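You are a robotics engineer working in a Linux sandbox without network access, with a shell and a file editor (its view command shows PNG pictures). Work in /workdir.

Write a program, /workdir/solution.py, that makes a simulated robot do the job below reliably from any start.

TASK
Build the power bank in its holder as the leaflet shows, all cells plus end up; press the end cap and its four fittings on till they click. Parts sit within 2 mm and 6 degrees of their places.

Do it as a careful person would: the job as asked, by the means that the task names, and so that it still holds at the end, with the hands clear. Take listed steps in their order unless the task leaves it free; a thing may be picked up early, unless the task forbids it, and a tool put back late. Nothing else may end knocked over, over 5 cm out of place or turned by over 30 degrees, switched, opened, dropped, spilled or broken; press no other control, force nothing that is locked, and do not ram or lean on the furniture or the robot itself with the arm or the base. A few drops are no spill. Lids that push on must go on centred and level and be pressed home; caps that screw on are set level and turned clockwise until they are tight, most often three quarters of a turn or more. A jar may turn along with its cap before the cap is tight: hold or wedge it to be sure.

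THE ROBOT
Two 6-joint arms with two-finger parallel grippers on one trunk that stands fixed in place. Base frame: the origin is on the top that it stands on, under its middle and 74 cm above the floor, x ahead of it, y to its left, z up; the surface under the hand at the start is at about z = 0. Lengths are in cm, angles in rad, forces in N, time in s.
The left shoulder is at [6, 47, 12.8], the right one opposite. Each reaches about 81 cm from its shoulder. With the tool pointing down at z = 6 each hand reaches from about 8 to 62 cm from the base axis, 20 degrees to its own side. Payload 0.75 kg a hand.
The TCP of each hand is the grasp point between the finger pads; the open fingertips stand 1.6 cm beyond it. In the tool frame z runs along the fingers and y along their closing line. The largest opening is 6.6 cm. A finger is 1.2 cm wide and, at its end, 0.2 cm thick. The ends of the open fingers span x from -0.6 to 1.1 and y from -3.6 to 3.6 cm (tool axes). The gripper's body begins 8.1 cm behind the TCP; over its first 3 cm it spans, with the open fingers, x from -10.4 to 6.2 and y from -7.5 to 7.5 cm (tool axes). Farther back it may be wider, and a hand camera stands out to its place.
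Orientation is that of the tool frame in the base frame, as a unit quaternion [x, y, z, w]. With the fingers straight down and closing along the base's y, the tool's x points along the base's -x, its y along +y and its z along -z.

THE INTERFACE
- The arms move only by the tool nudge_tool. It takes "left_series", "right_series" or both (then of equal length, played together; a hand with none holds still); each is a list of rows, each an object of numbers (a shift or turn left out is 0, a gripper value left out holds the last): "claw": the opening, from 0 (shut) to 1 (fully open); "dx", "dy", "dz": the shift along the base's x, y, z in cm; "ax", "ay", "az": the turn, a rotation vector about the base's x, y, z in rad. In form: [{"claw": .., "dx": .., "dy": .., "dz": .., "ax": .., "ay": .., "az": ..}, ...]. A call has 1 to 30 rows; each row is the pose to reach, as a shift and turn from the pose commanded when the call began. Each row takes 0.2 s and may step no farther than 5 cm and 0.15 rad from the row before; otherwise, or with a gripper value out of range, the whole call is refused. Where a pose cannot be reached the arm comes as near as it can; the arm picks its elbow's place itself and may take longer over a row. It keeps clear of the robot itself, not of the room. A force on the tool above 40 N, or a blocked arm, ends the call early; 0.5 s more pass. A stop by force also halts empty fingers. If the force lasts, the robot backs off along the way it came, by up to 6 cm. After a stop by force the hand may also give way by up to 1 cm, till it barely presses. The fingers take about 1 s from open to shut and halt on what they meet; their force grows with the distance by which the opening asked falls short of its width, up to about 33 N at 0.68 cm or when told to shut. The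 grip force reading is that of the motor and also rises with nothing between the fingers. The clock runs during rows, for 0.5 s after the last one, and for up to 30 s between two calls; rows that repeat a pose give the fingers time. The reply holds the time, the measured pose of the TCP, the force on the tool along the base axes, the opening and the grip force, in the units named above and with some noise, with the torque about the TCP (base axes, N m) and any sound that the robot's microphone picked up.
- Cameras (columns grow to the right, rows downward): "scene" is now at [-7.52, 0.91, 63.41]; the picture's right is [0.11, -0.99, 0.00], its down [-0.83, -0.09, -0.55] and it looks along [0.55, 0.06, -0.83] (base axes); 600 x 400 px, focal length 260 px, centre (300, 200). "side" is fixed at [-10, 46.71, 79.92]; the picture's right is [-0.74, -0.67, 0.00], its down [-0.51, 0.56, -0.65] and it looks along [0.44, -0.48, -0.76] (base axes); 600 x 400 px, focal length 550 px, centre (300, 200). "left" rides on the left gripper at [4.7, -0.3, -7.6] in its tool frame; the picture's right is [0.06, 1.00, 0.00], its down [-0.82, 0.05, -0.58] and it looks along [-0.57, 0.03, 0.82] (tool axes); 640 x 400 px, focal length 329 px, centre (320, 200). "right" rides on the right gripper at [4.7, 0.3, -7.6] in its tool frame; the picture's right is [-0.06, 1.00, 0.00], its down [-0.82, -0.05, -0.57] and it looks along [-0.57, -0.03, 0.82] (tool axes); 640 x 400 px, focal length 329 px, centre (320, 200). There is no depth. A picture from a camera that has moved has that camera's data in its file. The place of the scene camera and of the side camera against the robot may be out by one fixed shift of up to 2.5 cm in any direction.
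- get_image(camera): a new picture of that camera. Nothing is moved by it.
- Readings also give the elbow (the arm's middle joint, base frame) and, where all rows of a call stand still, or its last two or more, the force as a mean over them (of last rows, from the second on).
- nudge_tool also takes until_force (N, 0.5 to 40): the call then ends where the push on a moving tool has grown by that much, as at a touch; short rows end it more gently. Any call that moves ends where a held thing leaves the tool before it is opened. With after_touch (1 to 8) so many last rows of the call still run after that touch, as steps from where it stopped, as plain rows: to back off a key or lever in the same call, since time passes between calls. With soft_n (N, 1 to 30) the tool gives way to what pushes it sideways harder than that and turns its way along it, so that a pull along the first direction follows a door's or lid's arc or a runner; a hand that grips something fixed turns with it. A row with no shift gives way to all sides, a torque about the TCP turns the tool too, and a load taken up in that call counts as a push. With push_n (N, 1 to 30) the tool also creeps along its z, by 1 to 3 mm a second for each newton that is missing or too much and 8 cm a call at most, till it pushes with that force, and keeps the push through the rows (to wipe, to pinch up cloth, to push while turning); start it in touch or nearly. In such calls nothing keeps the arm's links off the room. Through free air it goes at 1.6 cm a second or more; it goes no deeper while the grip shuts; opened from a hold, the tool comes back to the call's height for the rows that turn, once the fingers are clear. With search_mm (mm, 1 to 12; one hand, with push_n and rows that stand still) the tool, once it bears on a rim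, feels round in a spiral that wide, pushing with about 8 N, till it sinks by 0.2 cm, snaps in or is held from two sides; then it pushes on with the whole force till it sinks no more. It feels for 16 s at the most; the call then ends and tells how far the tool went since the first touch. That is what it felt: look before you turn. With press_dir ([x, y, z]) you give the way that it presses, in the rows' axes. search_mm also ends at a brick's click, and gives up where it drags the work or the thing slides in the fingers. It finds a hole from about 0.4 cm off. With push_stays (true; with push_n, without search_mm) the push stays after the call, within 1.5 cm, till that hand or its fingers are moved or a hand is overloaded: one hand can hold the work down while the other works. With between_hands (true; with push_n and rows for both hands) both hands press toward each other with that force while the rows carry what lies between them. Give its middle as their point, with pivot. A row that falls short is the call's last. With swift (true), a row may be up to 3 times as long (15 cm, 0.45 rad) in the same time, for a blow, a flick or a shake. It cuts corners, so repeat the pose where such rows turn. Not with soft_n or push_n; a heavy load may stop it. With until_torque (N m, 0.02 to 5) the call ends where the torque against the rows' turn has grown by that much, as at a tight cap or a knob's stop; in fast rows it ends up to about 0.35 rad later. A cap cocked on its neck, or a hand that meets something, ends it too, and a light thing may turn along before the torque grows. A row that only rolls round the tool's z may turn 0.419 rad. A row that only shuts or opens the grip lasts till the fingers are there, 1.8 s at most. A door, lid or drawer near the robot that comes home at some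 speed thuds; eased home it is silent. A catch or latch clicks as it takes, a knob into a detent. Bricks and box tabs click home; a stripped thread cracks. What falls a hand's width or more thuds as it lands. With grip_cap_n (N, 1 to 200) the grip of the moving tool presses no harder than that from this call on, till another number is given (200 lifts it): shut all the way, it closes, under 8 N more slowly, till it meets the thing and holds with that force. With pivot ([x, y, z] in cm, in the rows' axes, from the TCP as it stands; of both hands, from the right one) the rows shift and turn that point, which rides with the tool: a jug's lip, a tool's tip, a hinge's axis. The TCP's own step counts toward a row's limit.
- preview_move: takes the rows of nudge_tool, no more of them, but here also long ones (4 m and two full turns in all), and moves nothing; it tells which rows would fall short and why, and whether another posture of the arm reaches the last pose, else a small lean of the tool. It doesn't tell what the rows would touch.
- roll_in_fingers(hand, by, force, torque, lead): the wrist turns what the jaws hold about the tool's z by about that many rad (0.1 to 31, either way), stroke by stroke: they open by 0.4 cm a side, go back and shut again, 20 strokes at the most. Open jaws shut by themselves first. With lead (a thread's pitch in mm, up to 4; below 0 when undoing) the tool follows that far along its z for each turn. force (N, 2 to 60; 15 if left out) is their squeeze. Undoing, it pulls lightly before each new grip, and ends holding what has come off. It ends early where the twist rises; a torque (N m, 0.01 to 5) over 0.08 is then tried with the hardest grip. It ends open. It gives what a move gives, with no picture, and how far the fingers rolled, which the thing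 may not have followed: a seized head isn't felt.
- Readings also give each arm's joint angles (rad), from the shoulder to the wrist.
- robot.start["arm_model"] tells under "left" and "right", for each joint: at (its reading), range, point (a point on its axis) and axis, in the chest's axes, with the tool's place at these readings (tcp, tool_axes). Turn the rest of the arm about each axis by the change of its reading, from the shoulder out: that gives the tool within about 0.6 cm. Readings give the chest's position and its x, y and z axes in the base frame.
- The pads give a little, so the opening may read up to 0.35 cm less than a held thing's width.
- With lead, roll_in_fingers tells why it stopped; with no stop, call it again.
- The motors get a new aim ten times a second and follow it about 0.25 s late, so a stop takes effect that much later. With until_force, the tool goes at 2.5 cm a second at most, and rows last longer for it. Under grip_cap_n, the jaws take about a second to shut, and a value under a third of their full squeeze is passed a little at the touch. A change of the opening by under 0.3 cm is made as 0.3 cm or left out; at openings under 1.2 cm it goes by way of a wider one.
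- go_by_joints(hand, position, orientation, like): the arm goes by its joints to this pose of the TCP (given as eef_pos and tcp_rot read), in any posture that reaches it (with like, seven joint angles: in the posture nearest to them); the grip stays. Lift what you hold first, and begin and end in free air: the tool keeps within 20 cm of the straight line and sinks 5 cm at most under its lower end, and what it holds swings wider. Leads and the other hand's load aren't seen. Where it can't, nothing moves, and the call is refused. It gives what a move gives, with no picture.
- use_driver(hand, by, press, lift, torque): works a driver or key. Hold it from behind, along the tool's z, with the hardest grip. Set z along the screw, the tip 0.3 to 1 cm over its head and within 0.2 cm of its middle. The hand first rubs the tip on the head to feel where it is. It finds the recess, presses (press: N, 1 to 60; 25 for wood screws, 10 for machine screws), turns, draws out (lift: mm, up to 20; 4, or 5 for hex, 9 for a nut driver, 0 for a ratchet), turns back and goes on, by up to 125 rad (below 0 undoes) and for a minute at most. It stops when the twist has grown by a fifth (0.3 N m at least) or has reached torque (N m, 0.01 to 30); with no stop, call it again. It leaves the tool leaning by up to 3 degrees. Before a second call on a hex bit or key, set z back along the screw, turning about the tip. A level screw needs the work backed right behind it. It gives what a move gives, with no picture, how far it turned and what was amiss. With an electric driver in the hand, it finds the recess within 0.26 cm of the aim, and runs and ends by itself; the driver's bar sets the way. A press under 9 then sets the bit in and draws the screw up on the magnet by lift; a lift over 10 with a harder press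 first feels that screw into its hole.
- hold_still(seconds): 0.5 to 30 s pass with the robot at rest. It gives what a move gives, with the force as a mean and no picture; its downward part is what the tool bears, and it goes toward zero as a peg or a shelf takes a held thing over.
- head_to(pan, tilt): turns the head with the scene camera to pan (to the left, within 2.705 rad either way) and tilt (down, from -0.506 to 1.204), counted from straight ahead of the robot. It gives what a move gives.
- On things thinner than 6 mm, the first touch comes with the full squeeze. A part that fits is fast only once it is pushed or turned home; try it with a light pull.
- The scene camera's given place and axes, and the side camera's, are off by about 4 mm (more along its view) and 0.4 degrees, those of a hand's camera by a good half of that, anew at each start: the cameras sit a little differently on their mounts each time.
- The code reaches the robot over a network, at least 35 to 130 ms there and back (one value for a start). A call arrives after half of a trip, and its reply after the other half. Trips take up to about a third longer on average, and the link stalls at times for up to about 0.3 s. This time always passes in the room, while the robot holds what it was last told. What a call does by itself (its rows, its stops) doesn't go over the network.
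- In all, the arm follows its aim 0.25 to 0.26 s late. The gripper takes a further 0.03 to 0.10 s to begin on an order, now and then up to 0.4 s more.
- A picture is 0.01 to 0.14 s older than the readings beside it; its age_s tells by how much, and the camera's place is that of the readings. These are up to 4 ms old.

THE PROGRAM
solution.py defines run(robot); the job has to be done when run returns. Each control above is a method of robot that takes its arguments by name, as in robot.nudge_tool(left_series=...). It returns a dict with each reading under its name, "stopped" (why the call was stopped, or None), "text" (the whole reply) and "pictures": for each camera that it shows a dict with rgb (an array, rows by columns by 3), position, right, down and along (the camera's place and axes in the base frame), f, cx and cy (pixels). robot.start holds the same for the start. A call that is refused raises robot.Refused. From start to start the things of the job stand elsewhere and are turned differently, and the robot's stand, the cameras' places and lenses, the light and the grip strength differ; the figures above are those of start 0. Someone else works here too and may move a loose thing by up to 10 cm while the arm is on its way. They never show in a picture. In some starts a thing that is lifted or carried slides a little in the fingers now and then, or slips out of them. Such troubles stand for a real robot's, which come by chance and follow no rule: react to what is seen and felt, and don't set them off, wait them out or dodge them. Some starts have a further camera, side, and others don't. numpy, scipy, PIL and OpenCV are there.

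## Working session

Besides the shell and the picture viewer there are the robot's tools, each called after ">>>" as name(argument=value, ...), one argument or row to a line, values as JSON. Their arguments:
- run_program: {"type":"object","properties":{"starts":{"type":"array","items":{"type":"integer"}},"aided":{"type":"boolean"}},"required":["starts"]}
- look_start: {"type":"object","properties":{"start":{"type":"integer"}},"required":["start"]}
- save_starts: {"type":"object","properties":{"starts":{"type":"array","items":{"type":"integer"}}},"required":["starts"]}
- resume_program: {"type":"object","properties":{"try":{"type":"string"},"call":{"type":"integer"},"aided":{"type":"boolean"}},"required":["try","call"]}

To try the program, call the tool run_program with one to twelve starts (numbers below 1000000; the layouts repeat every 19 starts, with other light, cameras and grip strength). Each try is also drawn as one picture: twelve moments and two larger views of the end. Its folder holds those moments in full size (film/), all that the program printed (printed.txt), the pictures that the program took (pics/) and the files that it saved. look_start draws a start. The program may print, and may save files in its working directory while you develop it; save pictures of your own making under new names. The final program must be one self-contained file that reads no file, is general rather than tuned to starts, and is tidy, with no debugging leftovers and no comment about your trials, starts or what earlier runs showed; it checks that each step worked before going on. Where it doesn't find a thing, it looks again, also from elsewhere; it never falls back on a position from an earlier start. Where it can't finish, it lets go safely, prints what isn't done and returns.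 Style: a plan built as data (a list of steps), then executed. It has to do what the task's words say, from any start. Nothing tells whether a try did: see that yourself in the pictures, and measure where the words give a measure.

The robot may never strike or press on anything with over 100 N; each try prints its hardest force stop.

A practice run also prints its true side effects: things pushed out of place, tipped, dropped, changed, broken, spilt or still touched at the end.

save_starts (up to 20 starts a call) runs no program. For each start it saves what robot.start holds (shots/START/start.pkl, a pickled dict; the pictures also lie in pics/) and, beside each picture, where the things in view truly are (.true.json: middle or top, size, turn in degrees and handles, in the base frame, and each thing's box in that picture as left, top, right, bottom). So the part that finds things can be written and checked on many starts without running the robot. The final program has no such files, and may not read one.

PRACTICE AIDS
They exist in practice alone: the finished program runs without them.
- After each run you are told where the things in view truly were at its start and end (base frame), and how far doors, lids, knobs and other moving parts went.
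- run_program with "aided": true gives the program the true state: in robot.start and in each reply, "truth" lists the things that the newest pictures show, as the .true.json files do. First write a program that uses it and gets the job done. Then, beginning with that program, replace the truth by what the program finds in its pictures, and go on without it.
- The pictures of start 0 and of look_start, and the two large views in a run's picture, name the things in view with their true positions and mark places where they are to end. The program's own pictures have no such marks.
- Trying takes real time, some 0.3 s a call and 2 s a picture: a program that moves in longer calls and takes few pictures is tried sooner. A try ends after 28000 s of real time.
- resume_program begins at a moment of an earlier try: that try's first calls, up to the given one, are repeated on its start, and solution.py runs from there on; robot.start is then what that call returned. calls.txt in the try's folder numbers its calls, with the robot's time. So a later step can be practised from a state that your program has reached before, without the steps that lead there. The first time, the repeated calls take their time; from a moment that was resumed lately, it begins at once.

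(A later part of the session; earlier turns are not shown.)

```bash
cd /workdir; cat src/80_skills.py
```

```text
# ---------------------------------------------------------------- picking and placing

PAD = np.array([0.42, 0.0, 1.1])  # where the fingers bear on a thing, in the tool's frame
TIPS = Fingers.RIM[1:3]
LOOKS = (-3.5, 2.5, 9.0), (-2.5, -2.0, 6.5)  # where a thing lies in the tool's frame while it is looked at
SECOND_LOOKS = (-7.0, -3.5, 7.0), (0.0, 3.0, 7.0)
# how far beside its measured place a part is aimed at each attempt
MISSES = 0.06 * np.array([(0, 0), (0, 0), (0, 0), (1, 0), (-1, 0), (0, 1), (0, -1),
                          (2, 0), (-2, 0), (1, 1.5), (-1, -1.5), (1, -1.5), (-1, 1.5)])


def grasp(tip, heading, lean):
    """The tool's pose in the frame of an upright part that it grips with the fingertips at that height."""
    rot = tool_pose((0, 0, 0), heading, lean)
    tips, pad = apply(rot, TIPS), apply(rot, PAD)
    return pose((-pad[0], -pad[1], tip - tips[:, 2].min())) @ rot


def upright(T):
    """The tool's pose T with its fingers pointing nearly straight down."""
    heading = np.arctan2(-T[0, 1], T[1, 1])
    lean = np.arcsin(T[:2, 2] @ (np.cos(heading), np.sin(heading)))
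    return tool_pose(T[:3, 3], heading, np.clip(lean, -6 * DEG, 26 * DEG))


def pinches(thing, righting):
    """How a thing can be gripped as it lies: the closing line and the point in its own frame, and a penalty."""
    kind, up = thing.kind, thing.T[2, :3]
    height, rolls = min(kind.tip + 0.4, kind.size[2] - 0.2), [0]
    points = [(x * (kind.size[0] / 2 - 1), 0, height) for x in ((0, 1, -1, 0.5, -0.5) if kind.size[0] > 10 else [0])]
    if kind is CELL and up[2] < -0.7:
        points = [(0, 0, kind.size[2] - height)]
    elif kind is CELL and up[2] < 0.7:
        points, rolls = [(0, 0, z) for z in ((height, 5.9, 4.0) if righting else (3.25, 0.7, 5.8))], (0, 20, -20)
    if kind.turns or abs(up[2]) > 0.95:
        axes = [(spin(EZ, angle * DEG)[:3, 0], 0) for angle in range(0, 360, 90 if kind.turns else 45)]
    else:
        axes = [(apply(spin(EZ, roll * DEG), np.cross(EZ, up) * sign), abs(roll) / 8)
                for roll, sign in product(rolls, (1, -1))]
    if max(kind.size) < 2.1 and not righting:
        axes += [(thing.T[:2, :3].T @ way, 3) for way in disc(1, n=12)]
    for (axis, penalty), point in product(axes, points):
        if abs(unit(axis) @ up) < 0.36 and np.ptp(kind.corners @ unit(axis)) < 5:
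            yield unit(axis), point, penalty + 2 * (point != points[0])


def rests_after(thing, axis, point, righting):
    """How a thing that is gripped so may be put down: as it lies or, `righting`, upright.  One that is upside down
    is first laid on its side or, if it is long, held by an end and left to topple over onto the spot."""
    resting = thing.kind.resting
    if not righting:
        return [resting(pose(rot=thing.T[:3, :3])) if thing.kind.tumbles else thing.levelled()]
    if thing.T[2, 2] > -0.35:
        return [np.eye(4)]
    if thing.kind.size[0] < 10:
        return [resting(spin(axis, sign * np.pi / 2)) for sign in (1, -1)]
    return [shift(x=-0.8 * point[0]) @ resting(spin(EY, -75 * DEG * np.sign(point[0])))] * (abs(point[0]) > 4)


@dataclass
class Move:
    """How a thing is carried: `hold` is the tool's pose in the thing's frame, `turn` the thing's pose in that of
    its goal, `span` its width between the fingers and `gap` how much wider they open."""
    arm: Arm
    thing: Thing
    hold: np.ndarray
    turn: np.ndarray
    span: float
    gap: float = 1.4

    def tool_for(self, goal):
        return goal @ self.turn @ inv(self.arm.grip)


class Builder(Finder):
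    """Carries out the steps.  The more `tries` of a step have failed, the more its choices are left to chance;
    an arm that has `balked` in it is chosen less."""

    def __init__(self, robot, wanted):
        super().__init__(robot, wanted)
        self.move, self.tries, self.balked, self.chance = None, 0, [], np.random.default_rng(0)

    def support(self, step):
        return [thing for kind in step.on for thing in self.all(kind) if thing.built]

    def goal(self, step):
        return self.support(step)[0].T @ shift(*step.at)

    def rate(self, move):
        """How good a way to pick the thing up this is; sets the gap of the fingers."""
        arm, T = move.arm, move.thing.T @ move.hold
        q = arm.chain.posture(T)
        if q is None or arm.chain.posture(raised(T, 3.5)) is None:
            return -np.inf
        scores = {}
        for gap in (1.4, 0.7):
            space = room(arm, q, move.span + gap, self.others(move.thing, *self.all(MAT)))
            scores[gap] = min(space, 0.8) * 3 + gap if space > -0.12 else -np.inf
        move.gap = max(scores, key=scores.get)
        comfort = 3 * min(q[2], 0.9) - 0.5 * abs(q[5] + 0.3) - 2 * max(q[4] - 1.9, 0)
        chance = self.chance.normal() * 0.3 * max(self.tries - 1, 0)
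        return scores[move.gap] + comfort - move.span - 1.5 * self.balked.count(arm) + chance

    def placing_moves(self, thing, goal):
        """The ways to bring an upright thing to the goal, each with a bonus for how well it suits the goal."""
        kind = thing.kind
        tip = max(kind.tip, 0.06) if thing.pos[2] < 0.65 else kind.tip + 0.13 * self.over_holder(thing)
        for arm, (rank, lean) in product(self.arms, enumerate(kind.leans)):
            away = 0.0 if goal[:3, 0] @ (goal[:3, 3] - arm.chain.shoulder) > 0 else np.pi
            at_goal = goal @ grasp(tip, away, lean * DEG)
            q = arm.chain.posture(raised(at_goal, 4.5))
            if q is not None and all(arm.chain.posture(raised(at_goal, up)) is not None for up in (0, kind.lift)):
                for angle in np.arange(kind.turns or 12) * 2 * np.pi / (kind.turns or 12):
                    move = Move(arm, thing, grasp(tip, away + angle, lean * DEG), spin(EZ, -angle), kind.size[1])
                    yield move, 4 * min(q[2], 0.9) - 0.4 * rank

    def shifting_moves(self, thing, righting):
        """The ways to put a thing elsewhere, each with a bonus for a steep hand."""
        kind = thing.kind
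        for axis, point, penalty in pinches(thing, righting):
            span, across = np.ptp(kind.corners @ axis), thing.T[:3, :3] @ axis
            roll = spin(unit(np.cross(across, EZ)), np.arcsin(across[2]))
            tips = np.vstack([TIPS + side * (span / 2 + 0.7) * EY for side in (1, -1)])
            for rest, lean in product(rests_after(thing, axis, point, righting), range(-60, 61, 15)):
                rot = roll @ tool_pose((0, 0, 0), np.arctan2(-across[0], across[1]), lean * DEG)
                hold = inv(thing.T) @ facing(rot, apply(thing.T, point), PAD)
                steepness = [-(T @ hold)[2, 2] for T in (thing.T, rest)]
                if min(steepness) > 0.45:
                    lows = [apply(T @ hold, tips)[:, 2].min() - apply(T, kind.corners)[:, 2].min()
                            for T in (thing.T, rest)]
                    hold = hold @ shift(z=min(0, *[(low - 0.08) / steep for low, steep in zip(lows, steepness)]))
                    for arm in self.arms:
                        yield Move(arm, thing, hold, rest, span), 6 * min(steepness) - penalty

    def ranked(self, moves):
        """Those of the moves that can be made, the best first."""
        rated = [(self.rate(move) + bonus, move) for move, bonus in moves]
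        return [move for score, move in sorted(rated, key=lambda pair: -pair[0]) if score > -np.inf]

    def leads_on(self, thing, T, goal):
        """Whether the thing could be taken on toward the goal from pose T, and from a little to either side."""
        before, able, stands = thing.T, True, tilt_of(T) < 0.3
        for side in (-1.5, 1.5):
            thing.T = shift(y=side) @ T
            moves = self.placing_moves(thing, goal) if stands else self.shifting_moves(thing, True)
            able = able and any(self.rate(move) > -np.inf and (stands or list(islice(self.spots(move, goal), 1)))
                                for move, _ in moves)
        thing.T = before
        return able

    def spots(self, move, goal):
        """Free places on the bare table where the hand can set the thing down, the handiest for the goal first."""
        arm, thing, hold = move.arm, move.thing, move.turn @ move.hold
        radius = np.hypot(*apply(move.turn, thing.kind.corners)[:, :2].T).max()
        points = lattice(np.arange(2, 50, 3.0), np.arange(-39, 46, 3.0), [0], 0)[:, :3]
        points = points[in_work_area(points) & (points[:, 0] > radius - 2)]
        for other in self.others(thing):
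            points = points[other.distance(points) > radius + {MAT: 1.5, HOLDER: 10}.get(other.kind, 5)]
        reach = {a: np.hypot(*(points - a.chain.shoulder)[:, :2].T) for a in self.arms}
        onward = [reach[way.arm] for way, _ in self.placing_moves(thing, goal)] or [reach[arm]]
        cost = np.linalg.norm(points - thing.pos, axis=1) + 2 * np.abs(reach[arm] - 36)
        cost += 6 * np.maximum(np.min(onward, axis=0) - 52, 0)
        for point, angle in product(points[np.argsort(cost)][:25], (0, -45, 45, -90, 90, -135, 135, 180)):
            spot = flat(*point, arm.bearing(point) - np.arctan2(-hold[0, 1], hold[1, 1]) + angle * DEG)
            q = arm.chain.posture(spot @ hold)
            if (q is not None and arm.chain.usable(q, 0.2) and arm.chain.posture(raised(spot @ hold, 5)) is not None
                    and room(arm, q, arm.full, self.others(thing), table=False) > 1.5
                    and room(arm, q, move.span, []) > -0.12):
                yield spot

    def rearrange(self, thing, goal):
        """Sets the thing down on a free spot from where it can be taken on.  Tells whether there was a way to."""
        if thing.kind is CELL and abs(thing.T[2, 2]) < 0.7:
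            self.look_at_end(thing)
        for righting, choosy in ((True, True), (True, False), (False, True))[::1 + (tilt_of(thing.T) < 0.3)]:
            for move in self.ranked(self.shifting_moves(thing, righting))[:10]:
                for spot in self.spots(move, goal):
                    if not choosy or self.leads_on(thing, spot @ move.turn, goal):
                        self.pick(move)
                        self.set_down(move, spot)
                        return True
        return False

    def set_down(self, move, goal):
        """Lowers the held thing onto the table at `goal` and lets go."""
        arm = move.arm
        self.travel(arm, raised(move.tool_for(goal), 2.5))
        heights = (1.7, 1.1, 0.6) if self.check_grip(arm, arm.view()) else (2.2,)
        T, foot = move.tool_for(goal), apply(arm.grip @ inv(move.turn), (0, 0, 0))
        self.lower(arm, T, foot, heights, 1.0, 0.3, 0)
        arm.send([(0, 0, self.sink(arm, T, foot, 0, patience=1)[1], 0, 0, 0)])
        move.thing.T = flat(*apply(arm.T, foot)[:2], 0, yaw_of(goal)) @ move.turn
        self.release(move, 1.6)
        if move.thing.middle[2] > 4.5:
            raise Trouble('the %s has been left to topple' % move.thing.kind.name, move.thing)

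    @staticmethod
    def lower(arm, T, point, heights, across, along, radius):
        """Comes down in steps to the last height over T, and starts anew until all that lies within `radius` of
        the point is off by less than `across` sideways and `along` in height."""
        for attempt in range(5):
            if attempt:
                arm.follow(arm.line(raised(T, heights[0] + 0.9), 0.6))
                arm.follow(arm.line(raised(T, heights[0] + 0.4), 0.6))
            error = arm.error(T, point)
            if -error[2] < heights[0] - 1:
                raise NoWay('the %s hand does not rise' % arm.side)
            for k, height in enumerate(heights):
                askew = max(abs(error[5]) * radius / 0.02, np.linalg.norm(error[3:]) / (0.55 * DEG)) > 1
                turning = k == 0 or askew and k < len(heights) - 1
                error = arm.steer(raised(T, height), point, turning, 1 if k < 2 else 0.7)
            if max((np.hypot(*error[:2]) + radius * abs(error[5])) / across, abs(error[2]) / along) < 1 + 0.2 * attempt:
                return

    @staticmethod
    def sink(arm, T, point, depth, patience=2):
        """Goes down toward T till the point gets no lower.  Returns how high over T it rests, and how far the
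        aim has gone on beyond that."""
        error, stalls, owed = arm.error(T, point), 0, 0.0
        height = -error[2]
        while stalls < patience and height > -0.35:
            guided = not stalls and 0.9 < height < depth - 0.6
            stride = 0.5 if guided else 0.2
            askew = guided and height > 2 and np.linalg.norm(error[3:]) > 0.8 * DEG
            error = arm.steer(raised(T, height - stride), point, askew, 0.5)
            height -= stride + error[2]
            stalls, owed = (stalls + 1, owed - error[2]) if -error[2] > 0.7 * stride else (0, max(-error[2], 0))
        return height, owed

    def pick(self, move):
        """Measures the thing on the way down to it, grips it, lifts it and sees that it is held."""
        self.move, arm, thing, views = move, move.arm, move.thing, []
        gone = Trouble('the %s is not where it was' % thing.kind.name, thing)
        for seen_at in LOOKS:
            T = thing.T @ move.hold
            views.append(self.look_at(arm, upright(T), apply(T, PAD), seen_at))
            if self.locate(views, [thing], (0.5, 0.5, 0.1), (1, 1, 6), slide=25 * (len(views) == 1)) < 0.5:
                raise gone
        agreement = self.settle(views, thing, 0.2)
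        if thing.kind.tumbles and agreement < 0.8 and self.reconsider(views, thing, agreement):
            raise Trouble('the %s lies otherwise than it seemed' % thing.kind.name)
        if agreement < (0.75 if thing.kind.tumbles and self.tries < 2 else 0.5):
            raise gone
        T = thing.T @ move.hold
        self.travel(arm, raised(T, 3.4), move.span + move.gap, rest=0)
        arm.follow(arm.line(raised(T, 2.3), 0.6), rest=1)
        views.append(arm.view())
        self.locate(views, [thing], (0.3, 0.3, 0.06), (0.5, 0.5, 3))
        if Edges(views[-1], thing, self.things).agreement() < 0.4:
            raise gone
        axis = thing.T[:3, 2]
        if thing.kind is CELL and self.read_poles(thing, views) and thing.T[:3, 2] @ axis < 0:
            raise Trouble('the cell is the other way round')
        self.lower(arm, thing.T @ move.hold, PAD, (1.7, 1.0, 0.45, 0), 0.16, 0.05 + 0.04 * thing.kind.size[2], 1.0)
        arm.relax()
        arm.jaws(0)
        if not -0.55 < arm.width - move.span < (0 if self.over_holder(thing) else 0.25):
            self.release(move, move.gap)
            raise Trouble('the fingers missed the %s' % thing.kind.name, None if self.over_holder(thing) else thing)
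        grip = inv(arm.T) @ thing.T
        grip[1, 3] -= apply(grip, apply(move.hold, PAD) * (1, 0, 1))[1]
        arm.held, arm.grip, arm.settled = thing, grip, grip
        arm.follow(arm.line(raised(arm.T, thing.kind.lift if self.over_holder(thing) else 4.0), 0.8), rest=2)
        self.watch_grip(arm)

    def watch_grip(self, arm):
        """A picture, in which the held thing has been measured."""
        view = arm.view()
        if not self.check_grip(arm, view):
            raise Trouble('the %s has slipped in the fingers' % arm.held.kind.name, arm.held)
        return view

    def check_grip(self, arm, view):
        """Measures how the thing sits in the fingers.  One picture tells little about its range, so it is taken to
        sit as before or to have slid mostly downward.  Tells whether the thing was found there."""
        thing, about, camera = arm.held, arm.T @ pose(PAD), view.T
        before, ray = arm.T @ arm.settled, unit(apply(about, (0, 0, 0)) - view.pos)
        unsure = spread(0, 0) + block_diag(np.outer(ray, ray) * (0.4 / thing.kind.size[0]) ** 2, np.zeros((3, 3)))

        def fit(T, cm, deg):
            thing.T, slide = T, Free([thing], T @ inv(before) @ about, spread(cm, (0.4, deg, 0.4)))
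            slide.x = log6(inv(about) @ slide.about)
            edges = refine([(view, thing)], [slide, Free([view], pose(view.pos), unsure)], self.things, (6, 4, 3, 2))
            agreement, view.T = edges[0].agreement(), camera
            return agreement, thing.T, slide.x[:3]

        agreement, T, slid = fit(before, (0.05, 0.02, 0.07), 2.5)
        if np.linalg.norm(slid) > 0.08:
            agreement, T, _ = fit(T, (0.08, 0.02, 0.3) if slid[2] > 0 else (0.12, 0.02, 0.07), 3)
        if agreement < 0.75:
            thing.T = before
            xs, zs, tilts = np.arange(-1.05, 1.1, 0.15), np.arange(-0.3, 1.7, 0.15), np.arange(-20, 21, 2) * DEG
            poses = motions(about, xs, 0, zs, 0, tilts, 0) @ before
            likely = best_few(Edges(view, thing, self.things), poses, 2.5, 5)
            fits = [fit(guess, (0.12, 0.02, 0.4), 5) for guess in likely]
            fits = [(agreement + 0.08, T, slid), *[found for found in fits if found[2][2] > -0.35]]
            agreement, T, _ = max(fits, key=lambda found: found[0])
        if agreement < 0.5 or arm.width < 0.3:
            thing.T = before
            return False
        thing.T, arm.grip = T, inv(arm.T) @ T
        if np.linalg.norm(apply(T, thing.outline()) - apply(before, thing.outline()), axis=1).max() > 0.2:
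            arm.settled = arm.grip
        return True

    @staticmethod
    def correct_range(arm, lower):
        """Takes the held thing to be that much lower than it was thought, on the same line of sight."""
        ray = arm.held.middle - apply(arm.T, arm.mount[:3, 3])
        arm.held.T = pose(ray * lower / -ray[2]) @ arm.held.T
        arm.grip = arm.settled = inv(arm.T) @ arm.held.T

    def aim(self, move, step):
        """Measures the held thing against its place from both sides and from right above.  Returns the tool's goal."""
        arm, support, views = move.arm, self.support(step), []
        top = max(t.pos[2] + t.kind.size[2] for t in self.things if t.built)
        clear = max(top - self.goal(step)[2, 3] + 1.2, step.depth + 2.0)
        aside = 3.2 + 0.025 * step.kind.size[0] * step.kind.size[2]

        def measure():
            self.track(views, self.watch_grip(arm), support, (0.1, 0.1, 0.04), (0.05, 0.05, 0.4))

        for back, side in ((4.0, aside), (2.0, -aside)):
            T = move.tool_for(self.goal(step))
            options = [raised(pose(unit(T[:3, 0] * (1, 1, 0)) * (back + more) + T[:3, 1] * side * part) @ T, clear)
                       for more, part in ((0, 1), (2, 1), (2, 0.6))]
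            load = apply(arm.grip, arm.held.outline())
            T = next((T for T in options if self.fits(arm, T, arm.width, load=load) > 0.8), None)
            if T is not None:
                self.travel(arm, T)
                measure()
        T = move.tool_for(self.goal(step) @ shift(x=step.beside))
        self.travel(arm, raised(T, clear), rest=0)
        arm.follow(arm.line(raised(T, step.depth + 2.0), 0.7), rest=1)
        measure()
        if not views:
            raise Trouble('the place for the %s cannot be seen' % step.kind.name)
        return move.tool_for(self.goal(step))

    def insert(self, move, step):
        """Brings the held thing down to its seat, again and again if it lands on the rim.  A part that clicks is
        pressed home, unless the fingertips would be propped on the rim before that."""
        arm, kind = move.arm, step.kind
        radius, small = kind.size[0] / 2 if kind.turns else 0, kind.size[0] < 3
        for miss in MISSES:
            T = pose(self.goal(step)[:3, :2] @ miss) @ self.aim(move, step)
            foot, arm.clicked = arm.grip[:3, 3], False
            self.lower(arm, raised(T, step.depth), foot, (1.4, 1.0, 0.7, 0.45, 0.2), 0.06, 0.25, radius)
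            height, owed = self.sink(arm, T, foot, step.depth)
            propped = step.depth - apply(inv(arm.grip), TIPS)[:, 2].min() if small else 0
            if step.click and height < 0.78 * step.depth and propped < 0.02:
                arm.press()
            arm.send([(0, 0, owed, 0, 0, 0)])
            seated = max(min(0.6 * step.depth, 2.5 * step.play), min(propped + 0.1, 0.8 * step.depth))
            if arm.clicked or height < seated:
                return
            if small and abs(height - step.depth) < 0.5:
                self.correct_range(arm, 0.7 * (height - step.depth + 0.03))
            arm.follow(arm.line(raised(T, step.depth + 2.2), 0.6))
        raise Trouble('the %s does not go in' % kind.name)

    def push_home(self, move, step):
        """Presses with the fingertips on top of a part that sits in its place."""
        arm, size = move.arm, step.kind.size
        heading = np.arctan2(-move.hold[0, 1], move.hold[1, 1])
        T = move.thing.T @ grasp(size[2] - 0.1, heading, 0)
        if arm.chain.posture(raised(T, 2.5)) is None:
            T = move.thing.T @ grasp(size[2] - 0.1, heading, np.arccos(-move.hold[2, 2]))
        self.travel(arm, raised(T, 2.5), max(size[1] - 1.2, 0))
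        self.lower(arm, T, PAD, (1.6, 1.1, 0.6), 0.12, 0.25, 0)
        owed = self.sink(arm, T, PAD, 0)[1]
        arm.press()
        arm.send([(0, 0, owed, 0, 0, 0)])
        arm.follow(arm.line(raised(T, 3.0), 0.8))

    @staticmethod
    def release(move, gap):
        arm = move.arm
        arm.held = None
        arm.jaws(move.span + gap)
        arm.follow(arm.line(raised(arm.T, 3.0), 0.8))

    def inspect(self, move, step):
        """Looks whether the thing sits at its place, in doubt from further sides.  One that has yet to click may
        stand proud of it."""
        thing, support, views = move.thing, self.support(step), []
        for count, seen_at in enumerate(LOOKS + SECOND_LOOKS, 1):
            thing.T = self.goal(step) @ move.turn
            T = thing.T @ move.hold
            view = self.look_at(move.arm, T, apply(T, PAD), seen_at)
            self.track(views, view, [thing, *support], 0.1, (0.05, 0.05, 0.4))
            if count < len(LOOKS):
                continue
            agreement = self.locate(views or [view], [thing], 0.2, 3)
            self.locate(views or [view], support, 0.05, (0.05, 0.05, 0.3))
            goal = self.goal(step) @ move.turn
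            off = thing.middle - apply(goal, (0, 0, thing.kind.size[2] / 2))
            off = np.linalg.norm(off - EZ * np.clip(off[2], -0.1, 0.5 * step.depth * step.click))
            askew = np.linalg.norm(log6(inv(goal) @ thing.T)[3:] / (7, 3.5, 3.5)) / DEG
            amiss = max(off / step.play, askew)
            if agreement > 0.55 and amiss < min(1 + 0.2 * self.tries, 1.4) or step.click and move.arm.clicked:
                thing.T = goal
                return
        thing.T = thing.T if agreement > 0.55 else goal
        raise Trouble('the %s does not sit right' % thing.kind.name)

    def fetch(self, step):
        """Picks up a part for the step, after standing one up or bringing it nearer if need be.  One that lies
        amiss at the goal goes first."""
        loose, goal = [thing for thing in self.all(step.kind) if not thing.built], self.goal(step)
        loose = [thing for thing in loose if np.linalg.norm(thing.middle[:2] - goal[:2, 3]) < 3] or loose
        for _ in range(5):
            for move in self.ranked(way for t in loose if tilt_of(t.T) < 0.3 for way in self.placing_moves(t, goal)):
                self.pick(move)
                return move
            if not any(self.rearrange(thing, goal) for thing in sorted(loose, key=lambda thing: -thing.T[2, 2])):
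                break
        raise Trouble('there is no way to grip the %s' % step.kind.name)

    def empty_hands(self):
        """Puts down whatever is still in the fingers."""
        for arm in self.arms:
            if arm.held and arm.width > 0.3:
                arm.follow(arm.line(raised(arm.T, 3.0), 0.8))
                spots = list(islice(self.spots(self.move, self.one(BASE).T), max(4 * self.tries - 3, 1)))
                if not spots:
                    raise Trouble('there is no room to put the %s down' % arm.held.kind.name)
                self.set_down(self.move, spots[-1])
            arm.held = None

    def do(self, step):
        """Carries out one step of the plan, and tries again when it goes wrong.  Tells whether a click that was
        due has been heard."""
        lost, self.balked = [], []
        for self.tries in range(8):
            try:
                self.empty_hands()
                places = [np.r_[thing.middle[:2], 1.0] for thing in lost]
                self.things, lost = self.others(*lost), []
                self.search(places)
                move = self.fetch(step)
                self.insert(move, step)
                self.release(move, 0.8)
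                self.inspect(move, step)
                for _ in range(3):
                    if step.click and not move.arm.clicked:
                        self.push_home(move, step)
                        self.inspect(move, step)
                move.thing.T, move.thing.built = self.goal(step), True
                return move.arm.clicked or not step.click
            except Trouble as trouble:
                print('%s; trying again' % trouble)
                self.balked += [self.move.arm] if isinstance(trouble, NoWay) and self.move else []
                dropped = [arm.held for arm in self.arms if arm.width <= 0.3]
                lost = [thing for thing in self.things if thing in (*lost, trouble.lost, *dropped)]
                self.fallen |= {thing.kind for thing in dropped if thing}
        raise Trouble('too many tries have failed')
```

```bash
cd /workdir; cat src/60_bench.py src/90_plan.py src/95_run.py
```

```text
# ---------------------------------------------------------------- the bench: what is where, and how the arms get there

def facing(rot, point, seen_at):
    """The tool's pose, turned as `rot`, that has the point at these tool coordinates."""
    return pose(point - rot[:3, :3] @ seen_at, rot[:3, :3])


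class Bench:
    """The two arms and the things that are known."""

    # from where the holder is looked at to calibrate an arm: heading, lean, height, opening
    STATIONS = ((10, 12, 20, 6.6), (0, 8, 11, 6.6), (50, 0, 10, 6.6), (100, -10, 10, 5.2), (-40, 10, 10, 6.6),
                (-85, -10, 10, 4), (0, 35, 10, 6.6), (-25, 20, 15, 2.5), (10, 12, 20, 1))

    def __init__(self, robot):
        self.robot = robot
        self.arms = [Arm(robot, side) for side in ('left', 'right')]
        self.things = list(POLE)

    def all(self, kind):
        return [thing for thing in self.things if thing.kind is kind]

    def one(self, kind):
        return self.all(kind)[0]

    def others(self, *these):
        return [thing for thing in self.things if thing not in these]

    def nearest(self, point):
        return sorted(self.arms, key=lambda arm: np.linalg.norm(point - arm.chain.shoulder))

    # -- moving

    def fits(self, arm, T, width, *ignored, load=None):
        """The room that the arm has at pose T; less than none if it is out of reach."""
        q = arm.chain.posture(T)
        return -9.0 if q is None else room(arm, q, width, self.others(arm.held, *ignored), load)

    def viewpoints(self, arm, T, point, seen_at, swings=(0, 30, -30, 60, -60, 90, -90)):
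        """Free poses, turned much as T, that have the point near these tool coordinates; the likest first."""
        outward = np.cross(unit((point - arm.chain.shoulder) * (1, 1, 0)), EZ)
        for swing, side, farther, lean in product(swings, (1, 0), (0, 2, 4, 7), (0, 8, -8, 16, -16, 25, -25)):
            rot = spin(outward, lean * DEG) @ spin(EZ, swing * DEG) @ T
            look = facing(rot, point, np.multiply(seen_at, (1, side, 1)) + (-0.5 * farther, 0, farther))
            if self.fits(arm, look, arm.full) > 1.0:
                yield look

    def first_view(self, arm, looks, width=None, rest=2):
        """A list with a picture from the first of these poses that the hand can get to, fully open if not told."""
        for look in islice(looks, 5):
            with suppress(NoWay):
                self.travel(arm, look, width or arm.full, rest)
                return [arm.view()]
        return []

    def look_at(self, arm, T, point, seen_at):
        """A picture of the point, taken with the hand open and turned much as T."""
        for view in self.first_view(arm, self.viewpoints(arm, T, point, seen_at)):
            return view
        raise NoWay('the %s hand cannot get a view' % arm.side)

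    def park(self, arm):
        if np.linalg.norm(arm.T[:3, 3] - self.home(arm)[:3, 3]) > 6:
            self.go(arm, self.home(arm), None if arm.held else arm.full, 0)

    def travel(self, arm, T, width=None, rest=2):
        for other in self.arms:
            if other is not arm:
                self.park(other)
        self.go(arm, T, width, rest)

    def go(self, arm, T, width, rest):
        goal = arm.chain.posture(T)
        path = goal is not None and route(arm, goal, max(width or 0, arm.width), self.others(arm.held))
        if not path:
            raise NoWay('the %s arm has no free way' % arm.side)
        if width is not None:
            rest = max(rest, int(abs(width - arm.width) + 1) - len(path))
        if not arm.follow(path, width, rest):
            raise Trouble('the %s arm was stopped: %s' % (arm.side, arm.reply['stopped']))

    @staticmethod
    def home(arm):
        return tool_pose(arm.chain.shoulder * (1, 0.9, 0) + (18, 0, 24), 0)

    # -- measuring

    def locate(self, views, things, cm, deg, slide=0):
        """Fits the things, as one, to the views.  They may be off by these shifts and turns along and about the
        base axes.  Returns how well the views agree with the result."""
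        lead, view = things[0], views[-1]
        if slide:
            edges = [e for e in (Edges(view, thing, self.things) for thing in things) if len(e)]
            if not edges:
                return 0.0
            point = apply(edges[0].body.T, edges[0].p.mean(0))
            jump = pose(view.on_level(view.project(point) + best_slide(edges, slide), point[2]) - point)
            for thing in things:
                thing.T = jump @ thing.T
        turns = np.broadcast_to(deg, 3) * (1, 1, lead.kind.turns > 0 or abs(lead.T[2, 2]) < 0.9)
        frees = [Free(things, pose(lead.middle), spread(cm, turns))]
        for v in views:
            apart = np.linalg.norm(gap6(v.T, view.T) * (0.01, 0.01, 0.01, 1, 1, 1))
            frees.append(Free([v], v.T, spread(0.01 + 0.15 * apart, 0.04 + 0.3 * apart)))
        poses, start = [v.T for v in views], lead.T
        spans = (8, 6, 4, 3, 2, 2) if slide else (4, 3, 2, 2)
        agreement = pooled(refine(list(product(views, things)), frees, self.things, spans))
        for v, T in zip(views, poses):
            v.T = T
        if not lead.kind.turns:
            lead.T = lead.T @ spin(EZ, -yaw_of(inv(start) @ lead.T))
        return agreement

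    def track(self, views, view, things, cm, deg):
        """Adds the view to the list and fits the things to it, if it shows them near their places."""
        before = [thing.T for thing in things]
        best, poses = 0.45, before
        for slide in (0, 10, 30):
            for thing, T in zip(things, before):
                thing.T = T
            overall = self.locate([*views, view], things, cm, deg, slide)
            mark = min(overall, pooled([Edges(view, thing, self.things) for thing in things])) - slide / 300
            if mark > best:
                best, poses = mark, [thing.T for thing in things]
            if best > 0.72:
                break
        for thing, T in zip(things, poses):
            thing.T = T
        views += [view] * (poses is not before)

    def calibrate(self, arm, first):
        """Looks at the holder from all round and fits the errors of the arm's readings and of its camera's mount."""
        holder, base, chain, mount = self.one(HOLDER), self.one(BASE), arm.chain, arm.mount
        guess = holder.T
        ahead = arm.bearing(holder.pos)
        inward = np.sign(chain.shoulder[1])
        unsure = np.r_[chain.UNSURE, [0.25] * 3, [0.3 * DEG] * 3, np.array([3, 3, 0.1]) * (1 if first else 1e-4)]
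        x, shots = np.zeros(len(unsure)), []

        def unpack(x):
            return x[:16], mount @ step6(x[16:22]), guess @ flat(x[22], x[23], 0, x[24])

        def misfit(x):
            errors, camera, place = unpack(x)
            found = [weight @ log6(inv(place @ seen) @ chain.bent(q, errors)[0] @ camera)
                     for q, seen, weight, _ in shots]
            return np.concatenate(found + [shot[3].misfit(camera) * 0.7 for shot in shots[2:]] + [x / unsure])

        for heading, lean, height, width in self.STATIONS:
            aim = np.array([4.7 - (height + 7.6) * np.tan((21 if width > 4.5 else 14) * DEG), 0, height])
            turned = [tool_pose((0, 0, 0), ahead + heading * DEG * inward, (lean + more) * DEG)
                      for more in (0, 8 if abs(heading) < 90 else -8)]
            options = [raised(facing(rot, base.middle, aim), up) for up in (0, 2, 4) for rot in turned]
            views = self.first_view(arm, (T for T in options if self.fits(arm, T, arm.full) > 1.5), width, 3)
            if not views:
                continue
            view, reach = views[0], (75, 40, 40, 14)[min(len(shots), 3)]
            du, dv = best_slide([Edges(view, thing, self.things) for thing in (holder, base)], reach) / view.f
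            view.T = view.T @ step6(np.array([0, 0, 0, dv, -du, 0]))
            free, play = Free([view], view.T, spread(1, 3)), Free([base], base.T, spread((0.03, 0.03, 0), (0, 0, 0.2)))
            edges = refine([(view, holder), (view, base)], [free, play], self.things, (12, 9, 6, 4, 3, 2))
            if edges[0].agreement() < 0.6:
                continue
            weight = np.linalg.inv(np.linalg.cholesky(free.cov + spread(0.008, 0.03)))
            shots.append((arm.q, inv(holder.T) @ view.T, weight, view.hand))
            for shot in shots[2:]:
                shot[3].measure(arm.mount, 9 if len(shots) < 6 else 4)
            x = least_squares(misfit, x, x_scale=unsure, loss='soft_l1', f_scale=1.5, max_nfev=12).x
            chain.errors, arm.mount, holder.T = unpack(x)
            base.T = raised(holder.T, 0.8)
        if len(shots) < 5:
            raise Trouble('the %s hand could not see the holder well enough' % arm.side)
# ---------------------------------------------------------------- the plan

@dataclass
class Step:
    """A part goes to `at` in the frame of the first of the parts `on`, guided over the last `depth` of its way down.
    It comes down `beside` that place while a neighbour is in the way, and may end off by `play`."""
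    kind: Kind
    on: tuple
    at: tuple
    depth: float
    click: bool = False
    beside: float = 0.0
    play: float = 0.18


PLAN = [*[Step(CELL, (BASE,), (x, 0, 0.4), 2.0, beside=-0.4, play=0.35) for x in BORES[::-1]],
        Step(SPACER, (BASE, CELL), (0, 0, 6.25), 0.7, play=0.22),
        Step(STRIP, (SPACER,), (0, 0, 0.84), 0.55),
        Step(BOARD, (SPACER, STRIP), (0, 0, 1.1), 0.3),
        Step(GAUGE, (BOARD,), (WINDOW, 0, 0.16), 0.25, play=0.13),
        Step(SLEEVE, (SPACER, BOARD, GAUGE), (0, 0, -5.0), 6.4, play=0.25),
        Step(CAP, (SLEEVE,), (0, 0, 6.95), 0.4, True),
        Step(RED, (CAP,), (BUTTON, 0, 0.47), 0.55, True),
        Step(YELLOW, (CAP,), (LENS, 0, 0.47), 0.55, True),
        *[Step(COVER, (CAP,), (x, 0, 0.47), 0.55, True) for x in PORTS]]
def run(robot):
    builder, done = Builder(robot, Counter(step.kind for step in PLAN)), 0
    try:
        builder.find_fixtures()
        for step in PLAN:
            if not builder.do(step):
                print('The %s sits in its place, but it has not been heard to click.' % step.kind.name)
            done += 1
        print('The power bank is built.')
    except (Trouble, robot.Refused) as trouble:
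        print('Stopped: %s.  Not done: %s.' % (trouble, ', '.join(step.kind.name for step in PLAN[done:])))
    for finish in (builder.empty_hands, *[partial(builder.park, arm) for arm in builder.arms]):
        with suppress(Trouble, robot.Refused):
            finish()
```

```bash
cd /workdir; cat src/70_find.py
```

```text
# ---------------------------------------------------------------- finding things

# hue from, hue to, least saturation, least brightness
HUES = dict(wood=(18, 46, 0.22, 0.17), teal=(172, 203, 0.4, 0.1), green=(110, 172, 0.4, 0.12),
            blue=(203, 240, 0.5, 0.06), purple=(245, 300, 0.3, 0.12), red=(-20, 12, 0.5, 0.2),
            orange=(12, 36, 0.64, 0.2), yellow=(44, 70, 0.42, 0.25))
ALIKE = GAUGE, COVER
UNSEEN = Thing(Kind('what may stand there', (200, 200, 7.8), []), np.eye(4))


def colour_masks(rgb):
    """Which pixels have which colour, once the picture is balanced on the wood and the mat."""
    def sort(image):
        hue, saturation, value = cv2.split(cv2.cvtColor(image.astype(np.float32), cv2.COLOR_RGB2HSV))
        masks = {name: ((hue - lo) % 360 < hi - lo) & (saturation > s) & (value > v)
                 for name, (lo, hi, s, v) in HUES.items()}
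        plain = ~np.any(list(masks.values()), axis=0)
        glaring_green = (np.abs(hue - 133) < 30) & (saturation > 0.13) & (value > 0.3)
        masks['brown'] = plain | (np.abs(hue - 18) < 9) & (saturation < 0.64)
        return dict(masks, plain=plain, dark=plain & (value < 0.32), green=masks['green'] | glaring_green)

    rgb = cv2.GaussianBlur(rgb, (0, 0), 0.6)
    masks = sort(rgb)
    gains = np.vstack([rgb[masks['wood']] / (0.70, 0.59, 0.44), rgb[masks['teal']] / (0.18, 0.60, 0.66), (1, 1, 1)])
    return sort(rgb / np.median(gains, axis=0))


def hull(view, points):
    return cv2.convexHull(np.clip(view.project(points), -2000, 2000).astype(np.float32))[:, 0]


def along_sight(view, point, height):
    return view.on_level(view.project(point), height)


def covered(view, things):
    """The pixels that the fingers or these things take up."""
    mask = np.zeros(view.rgb.shape[:2], np.uint8)
    for thing in things:
        points = apply(thing.T, thing.outline() if thing.kind is LEAFLET else thing.kind.corners) if thing.slabs else []
        points = [p for p in points if (p - view.pos) @ view.T[:3, 2] > 1]
        if points:
            cv2.fillConvexPoly(mask, np.round(hull(view, points)).astype(np.int32), 1)
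    mask = cv2.dilate(mask, np.ones((7, 7) if view.hand else (3, 3), np.uint8))
    return (mask | view.hand.near if view.hand else mask) > 0


def in_work_area(points):
    x, y = points[..., 0], points[..., 1]
    return (x > -4) & (x < 61) & (y > -38) & (y < 47) & (np.hypot(x - 6, np.abs(y) - 47) > 17)


def best_match(view, evidence, kind, rest, point, patch, yaws):
    """Score, pose and yaw with which the kind, resting so near the point, covers the evidence best in the patch."""
    pieces = kind.pieces if kind.tumbles else [kind.corners]
    scale = view.f / np.linalg.norm(point - view.pos)
    radius = np.linalg.norm(kind.size) / 2 * scale
    zoom = min(1.0, max(50 / radius, 8 / (np.sort(kind.size)[1] * scale)))
    pad = int(3 * radius * zoom) + 12
    image = cv2.resize(evidence, None, fx=zoom, fy=zoom, interpolation=cv2.INTER_AREA)
    image = cv2.copyMakeBorder(image, *[2 * pad] * 4, cv2.BORDER_CONSTANT, value=0.3)
    middle = point + EZ * apply(rest, kind.corners)[:, 2].max() / 2
    anchor, best = view.project(middle), (-1.0, None, 0.0)
    for yaw in yaws:
        T = flat(*point, yaw)
        outlines = [(hull(view, apply(T @ rest, piece)) - anchor) * zoom for piece in pieces]
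        lead = np.clip(np.ceil(4 - np.vstack(outlines).min(0)).astype(int), 0, pad)
        inside = np.zeros(np.clip(np.vstack(outlines).max(0) + lead + 5, 1, 2 * pad).astype(int)[::-1], np.uint8)
        for outline in outlines:
            cv2.fillConvexPoly(inside, np.round((outline + lead) * 16).astype(np.int32), 1, shift=4)
        ring = cv2.dilate(inside, np.ones((7, 7), np.uint8)) - inside
        template = (inside / max(inside.sum(), 1) - 0.6 * ring / max(ring.sum(), 1)).astype(np.float32)
        (x0, y0), (x1, y1) = np.round(np.clip(patch, 0, view.size - 1) * zoom).astype(int) + 2 * pad - lead
        window = image[y0:y1 + inside.shape[0], x0:x1 + inside.shape[1]]
        _, score, _, at = cv2.minMaxLoc(cv2.matchTemplate(window, template, cv2.TM_CCORR))
        if score > best[0]:
            pixel = (np.add(at, (x0, y0)) + lead - 2 * pad + 0.5) / zoom - 0.5
            best = score, pose(view.on_level(pixel, middle[2]) - middle) @ T @ rest, yaw
    return best


def guesses(view, kind, rests, things, near=None):
    """For each patch of the kind's colour and each of these rests: its likeliest pose there, with a score."""
    if view.masks is None:
        view.masks = colour_masks(view.rgb)
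    hidden = covered(view, [t for t in things if t.kind is not MAT and not (t.kind is RACK and kind is CELL)])
    places = view.on_level(np.indices(view.size).T, 1.0)
    scale = view.f / np.linalg.norm((view.on_level(view.centre, 0) if near is None else near) - view.pos)
    area = np.sort(kind.size)[1] * max(kind.size) * scale ** 2
    mask = view.masks[kind.colour].astype(np.uint8)
    contours, tree = cv2.findContours(mask, cv2.RETR_CCOMP, cv2.CHAIN_APPROX_SIMPLE)
    for k, contour in enumerate(contours):
        if tree[0, k, 3] >= 0 and cv2.contourArea(contour) < 0.5 * area:
            cv2.fillPoly(mask, [contour], 1)
    mask = cv2.morphologyEx(mask, cv2.MORPH_OPEN, np.ones((5, 5) if view.hand else (3, 3), np.uint8))
    evidence = np.where(hidden, 0.3, mask).astype(np.float32)
    wanted = in_work_area(places) & (near is None or np.linalg.norm(places - near, axis=2) < 5 + max(kind.size) / 2)
    count, _, boxes, centres = cv2.connectedComponentsWithStats(mask * (wanted & ~hidden))
    margin = np.array([[-1], [1]]) * area ** 0.5 * 0.4
    for k, rest in product(np.flatnonzero(boxes[1:, 4] > min(0.12 * area, 400)) + 1, rests):
        patch, point = np.array([boxes[k, :2], boxes[k, :2] + boxes[k, 2:4]]), view.on_level(centres[k], 1) - 0.7 * EZ
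        alike = not kind.turns and abs(rest[2, 2]) > 0.99
        for yaws in [[0.0]] if alike else np.split(np.arange(-180, 0, 6) * DEG, 3 if kind.tumbles else 1):
            score, T, yaw = best_match(view, evidence, kind, rest, point, patch + margin, yaws)
            if score > 0.3:
                middle = apply(T, (0, 0, kind.size[2] / 2))
                yaws = yaw + np.arange(-6, -5 if alike else 6.1, 1.5) * DEG
                around = view.project(middle) + margin
                yield best_match(view, evidence, kind, rest, np.r_[middle[:2], 0.3], around, yaws)[:2]


def plus_mark(view, cell, end, scene):
    """How much darker and redder than its surround the middle of an end of the cell (1: top, 0: foot) is.
    None if the view does not show that end well."""
    centre, outward = apply(cell.T, (0, 0, end * CELL.size[2])), cell.T[:3, 2] * (2 * end - 1)
    points = centre + np.vstack([disc(r, n=16) for r in (0.04, 0.09, 0.14, 0.19, 0.33, 0.4)]) @ cell.T[:3, :2].T
    uv = view.project(points)
    hidden = view.look(uv, scene)[0].min() < (centre - view.pos) @ view.T[:3, 2] - 1
    if hidden or unit(view.pos - centre) @ outward < 0.4 or not view.inside(uv).all():
        return None
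    red, green, _ = view.sample(uv[None])[0].T + 0.03
    inner, outer = np.split(red / green ** 2, [64])
    return np.percentile(inner, 95) / np.median(outer)


class Finder(Bench):
    """Keeps track of where the things are.  `wanted` tells how many there are of each kind, `fallen` holds the
    kinds that have slipped out of the fingers."""

    def __init__(self, robot, wanted):
        super().__init__(robot)
        self.wanted = dict(sorted({RACK: 1, **wanted}.items(), key=lambda item: -sum(item[0].size)))
        self.head, self.fallen = np.eye(4), set()

    def over_holder(self, thing):
        return self.one(HOLDER).inset(thing) > 0

    def levels(self, thing):
        """The heights on which the thing may rest where it is: table, mat, stands, in or on the rack, or any height
        over the holder."""
        if thing.kind is not RACK and any(rack.inset(thing) > 0 for rack in self.all(RACK)):
            return [0.62, 1.8]
        if self.over_holder(thing):
            return [max(apply(thing.T, thing.kind.corners)[:, 2].min(), self.one(HOLDER).pos[2] + HOLDER.size[2])]
        on_mat = self.one(MAT).inset(thing)
        possible = {0.0: on_mat < 0.6, 0.3: on_mat > -0.6, 1.0: on_mat > 0 and thing.kind in (STRIP, BOARD, GAUGE, CAP)}
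        return [level for level in possible if possible[level]]

    def settle(self, views, thing, cm):
        """Fits the thing freely, then as resting level on the ground if it seems to.  Returns how well that agrees."""
        agreement = self.locate(views, [thing], (cm, cm, 0.3), 6)
        loose, kind, rest = thing.T, thing.kind, thing.levelled()
        if tilt_of(rest @ inv(loose)) < (3 + 6 / max(kind.size)) * DEG:
            height = apply(rest, (0, 0, kind.size[2] / 2))[2]
            ground = min(self.levels(thing), key=lambda level: abs(level + height - thing.middle[2]))
            thing.T = shift(*along_sight(views[-1], thing.middle, ground + height)[:2], ground) @ rest
            level = self.locate(views, [thing], (0.2, 0.2, 0.06), (0.5, 0.5, 3))
            if level > agreement - 0.12:
                return level + 0.03
        thing.T = loose
        afloat = min(abs(apply(loose, kind.corners)[:, 2].min() - level) for level in [0.0, *self.levels(thing)])
        return agreement - 0.05 - 0.6 * max(afloat - max(0.12, 0.05 * kind.size[0]), 0)

    def candidate(self, views, kind, near):
        """The new thing of this kind that the views show best, or None, and a mark for it."""
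        fallen = kind in self.fallen and kind.falls != ()
        rests, best = kind.rests(fallen), None
        best_mark, if_upright = (0.95, 0.16) if fallen else (1.1, 0.08)
        found = [(*guess, view) for view in views for guess in guesses(view, kind, rests, self.things, near)]
        for score, T, view in sorted(found, key=lambda guess: -guess[0])[:3 + (5 if kind.tumbles else 2) * len(rests)]:
            if 0.5 * score + 1.03 + if_upright < best_mark:
                break
            middle = Thing(kind, T).middle
            levels = [0.3 * (kind is not MAT)] if near is None else self.levels(Thing(kind, T))
            for level, flip in product(levels, (0, np.pi)[:1 + (kind in (BOARD, CAP))]):
                to_level = pose(along_sight(view, middle, middle[2] + level - 0.3) - middle)
                thing = Thing(kind, to_level @ T @ spin(EZ, flip))
                if near is None:
                    mark = score + self.locate(views, [thing], (1, 1, 0), (0, 0, 2))
                else:
                    mark = 0.5 * score + self.settle(views, thing, 0.4) + if_upright * (thing.T[2, 2] > 0.9)
                if mark > best_mark and all(t.distance(thing.middle[None])[0] > 0 for t in self.all(kind)):
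                    best, best_mark = thing, mark
        return best, best_mark

    def identify(self, views, kinds, near=None):
        """Adds the thing of one of these kinds that the views show best; tells whether there was one."""
        best = max((self.candidate(views, kind, near) for kind in kinds), key=lambda found: found[1])[0]
        self.things += [best] if best else []
        return best is not None

    def reconsider(self, views, thing, agreement):
        """Gives the thing another pose if one agrees clearly better with the views; tells whether one does."""
        self.things.remove(thing)
        rival = self.candidate(views, thing.kind, thing.middle)[0]
        better = rival is not None and self.settle(views, rival, 0.2) > agreement + 0.1
        thing.T = rival.T if better else thing.T
        self.things.append(thing)
        return better

    def overview(self):
        """A picture from the head with both arms out of the way."""
        for arm in self.arms:
            self.park(arm)
        view = View(self.robot.get_image(camera='scene')['pictures']['scene'])
        view.T = self.head @ view.T
        return view

    def find_fixtures(self):
        """Finds mat, leaflet, holder and rack from the head, and calibrates both arms on the holder.  The bench
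        ends at a wall behind the mat."""
        for pan, tilt in ((0, 1.0), (0.25, 0.9), (-0.25, 0.9), (0, 1.15)):
            self.robot.head_to(pan=pan, tilt=tilt)
            view, self.things = self.overview(), list(POLE)
            if all([self.identify([view], [kind]) for kind in (MAT, LEAFLET, HOLDER)]):
                break
        else:
            raise Trouble('the mat, the leaflet or the holder is not to be seen')
        self.identify([view], [RACK])
        fixtures, holder = self.others(*POLE), self.one(HOLDER)
        frees = [Free([thing], pose(thing.pos), spread((2, 2, 0), (0, 0, 2))) for thing in fixtures]
        frees.append(Free([view], pose(view.pos), spread((0, 0, 1.5), 0.1)))
        refine([(view, thing) for thing in fixtures], frees, self.things)
        base, seen = Thing(BASE, raised(holder.T, 0.8)), holder.T
        base.built = True
        self.things.append(base)
        with self.high_up():
            for arm in self.arms:
                self.calibrate(arm, arm is self.arms[0])
        for body in (view, *[thing for thing in fixtures if thing is not holder]):
            body.T = holder.T @ inv(seen) @ body.T
        self.head = view.T @ inv(view.read)
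        self.things.append(Thing(WALL, self.one(MAT).T @ shift(y=48)))

    @contextmanager
    def high_up(self):
        """Keeps the arms above anything that may stand on the table."""
        for arm in self.arms:
            if arm.T[2, 3] < 11:
                arm.follow(arm.line(raised(arm.T, 11 - arm.T[2, 3]), 1.5))
        self.things.append(UNSEEN)
        try:
            yield
        finally:
            self.things.remove(UNSEEN)

    def missing(self):
        return [kind for kind, count in self.wanted.items() if len(self.all(kind)) < count]

    def clue(self, view, visited):
        """Where the picture most plainly shows something that no known thing accounts for; None if nowhere."""
        picture = np.round(view.rgb * 255).astype(np.uint8)
        ground = cv2.medianBlur(picture, 25).astype(np.float32)
        odd = np.linalg.norm(picture - ground, axis=2) / (np.linalg.norm(ground, axis=2) + 20)
        odd = cv2.GaussianBlur(odd, (0, 0), 1.0)
        masks, places = colour_masks(view.rgb), view.on_level(np.indices(view.size).T, 1.0)
        coloured = np.any([masks[kind.colour] for kind in self.missing()], axis=0)
        score = (np.minimum(odd, 0.5) + 0.3 * coloured) * (odd > 0.2) * in_work_area(places)
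        score[covered(view, [thing for thing in self.things if thing.kind not in (MAT, RACK)])] = 0
        for point in visited:
            score[np.linalg.norm(places - point, axis=2) < 4] = 0
        if not score.any():
            return None
        score -= (score > 0) * 0.002 * np.linalg.norm(places - visited[-1], axis=2) if visited else 0
        return places[np.unravel_index(score.argmax(), score.shape)]

    def search(self, places):
        """Looks till all parts are known: at the given places, then where the head sees something, then everywhere.
        If that fails, one part may have been taken for another, and the loose ones are all forgotten."""
        visited, overview = [], None
        raster = [p for p in lattice(np.arange(2, 58, 9.0), np.arange(-34, 44, 8.5), [1], 0)[:, :3] if in_work_area(p)]
        with self.high_up():
            while [kind for kind in self.missing() if kind is not RACK]:
                point = places[len(visited)] if len(visited) < len(places) else None
                if point is None and len(visited) < 30:
                    overview = overview or self.overview()
                    point = self.clue(overview, visited)
                if point is None:
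                    raster = [p for p in raster if min(np.linalg.norm(p - q) for q in visited + [np.full(3, 99)]) > 4]
                    if not raster:
                        name = self.missing()[-1].name
                        self.things = [t for t in self.things if t.built or t.kind is RACK or t.kind not in self.wanted]
                        raise Trouble('the %s is nowhere to be seen' % name)
                    point = raster[0]
                visited.append(point)
                self.examine(point)

    def examine(self, point):
        """Looks at a place steeply and at a slant, and brings up to date what is known to lie there.  An arm that
        is folded up to its shoulder measures poorly."""
        for swings, arm in product(((0, 30, -30), (60, -60, 90, -90)), self.nearest(point)):
            T, looks = tool_pose(point, arm.bearing(point)), []
            for at in ((-12, -1.5, 11), (-2, 1.5, 12)):
                poses = self.viewpoints(arm, T, point, at, swings)
                looks.append(list(islice((p for p in poses if np.hypot(*(p[:2, 3] - arm.chain.shoulder[:2])) > 16), 5)))
            views = [view for look in looks for view in self.first_view(arm, look)] if all(looks) else []
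            if len(views) == 2:
                return self.take_stock(views, point)

    def take_stock(self, views, point):
        """Forgets the things near the point that the views no longer show, and adds the missing ones that they do."""
        for thing in self.others(*POLE, UNSEEN):
            if thing.built or thing.kind in (HOLDER, LEAFLET, WALL) or thing.distance(point[None])[0] > 5:
                continue
            T, edges = thing.T, [Edges(view, thing, self.things) for view in views]
            if min(map(len, edges)) > (60 if thing.kind in (MAT, RACK) else 15):
                if self.locate(views, [thing], (0.3, 0.3, 0), (0, 0, 0.1 if thing.kind is MAT else 2)) < 0.4:
                    thing.T = T
                    self.things = self.others(thing) if thing.kind is not MAT else self.things
        found = True
        while found:
            groups = [[kind] for kind in self.missing() if kind not in ALIKE]
            groups.append([kind for kind in self.missing() if kind in ALIKE])
            found = any([self.identify(views, kinds, point) for kinds in groups if kinds])

    def read_poles(self, cell, views):
        """Turns the cell's pose end for end if the views show that its plus end is the other one.
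        Tells whether they show an end at all."""
        for end in (1, 0):
            marks = [mark for mark in (plus_mark(view, cell, end, self.things) for view in views) if mark is not None]
            if marks:
                if (max(marks) > 1.7) != end:
                    cell.T = cell.T @ shift(z=CELL.size[2]) @ spin(EX, np.pi)
                return True
        return False

    def look_at_end(self, cell):
        """Finds out which end of a lying cell is plus."""
        for arm, askew, end in product(self.nearest(cell.middle), (0, 25, -25, 45, -45), (0, 1)):
            point, inward = apply(cell.T, (0, 0, end * CELL.size[2])), cell.T[:3, 2] * (1 - 2 * end)
            T = tool_pose(point, np.arctan2(inward[1], inward[0]))
            views = self.first_view(arm, self.viewpoints(arm, T, point, (-7, 0, 5), [askew]))
            if views and self.locate(views, [cell], (0.5, 0.5, 0.06), (0.5, 0.5, 6), slide=20) < 0.5:
                raise Trouble('the cell is not where it was', cell)
            if self.read_poles(cell, views):
                return
        raise Trouble('neither end of a lying cell can be seen')
```

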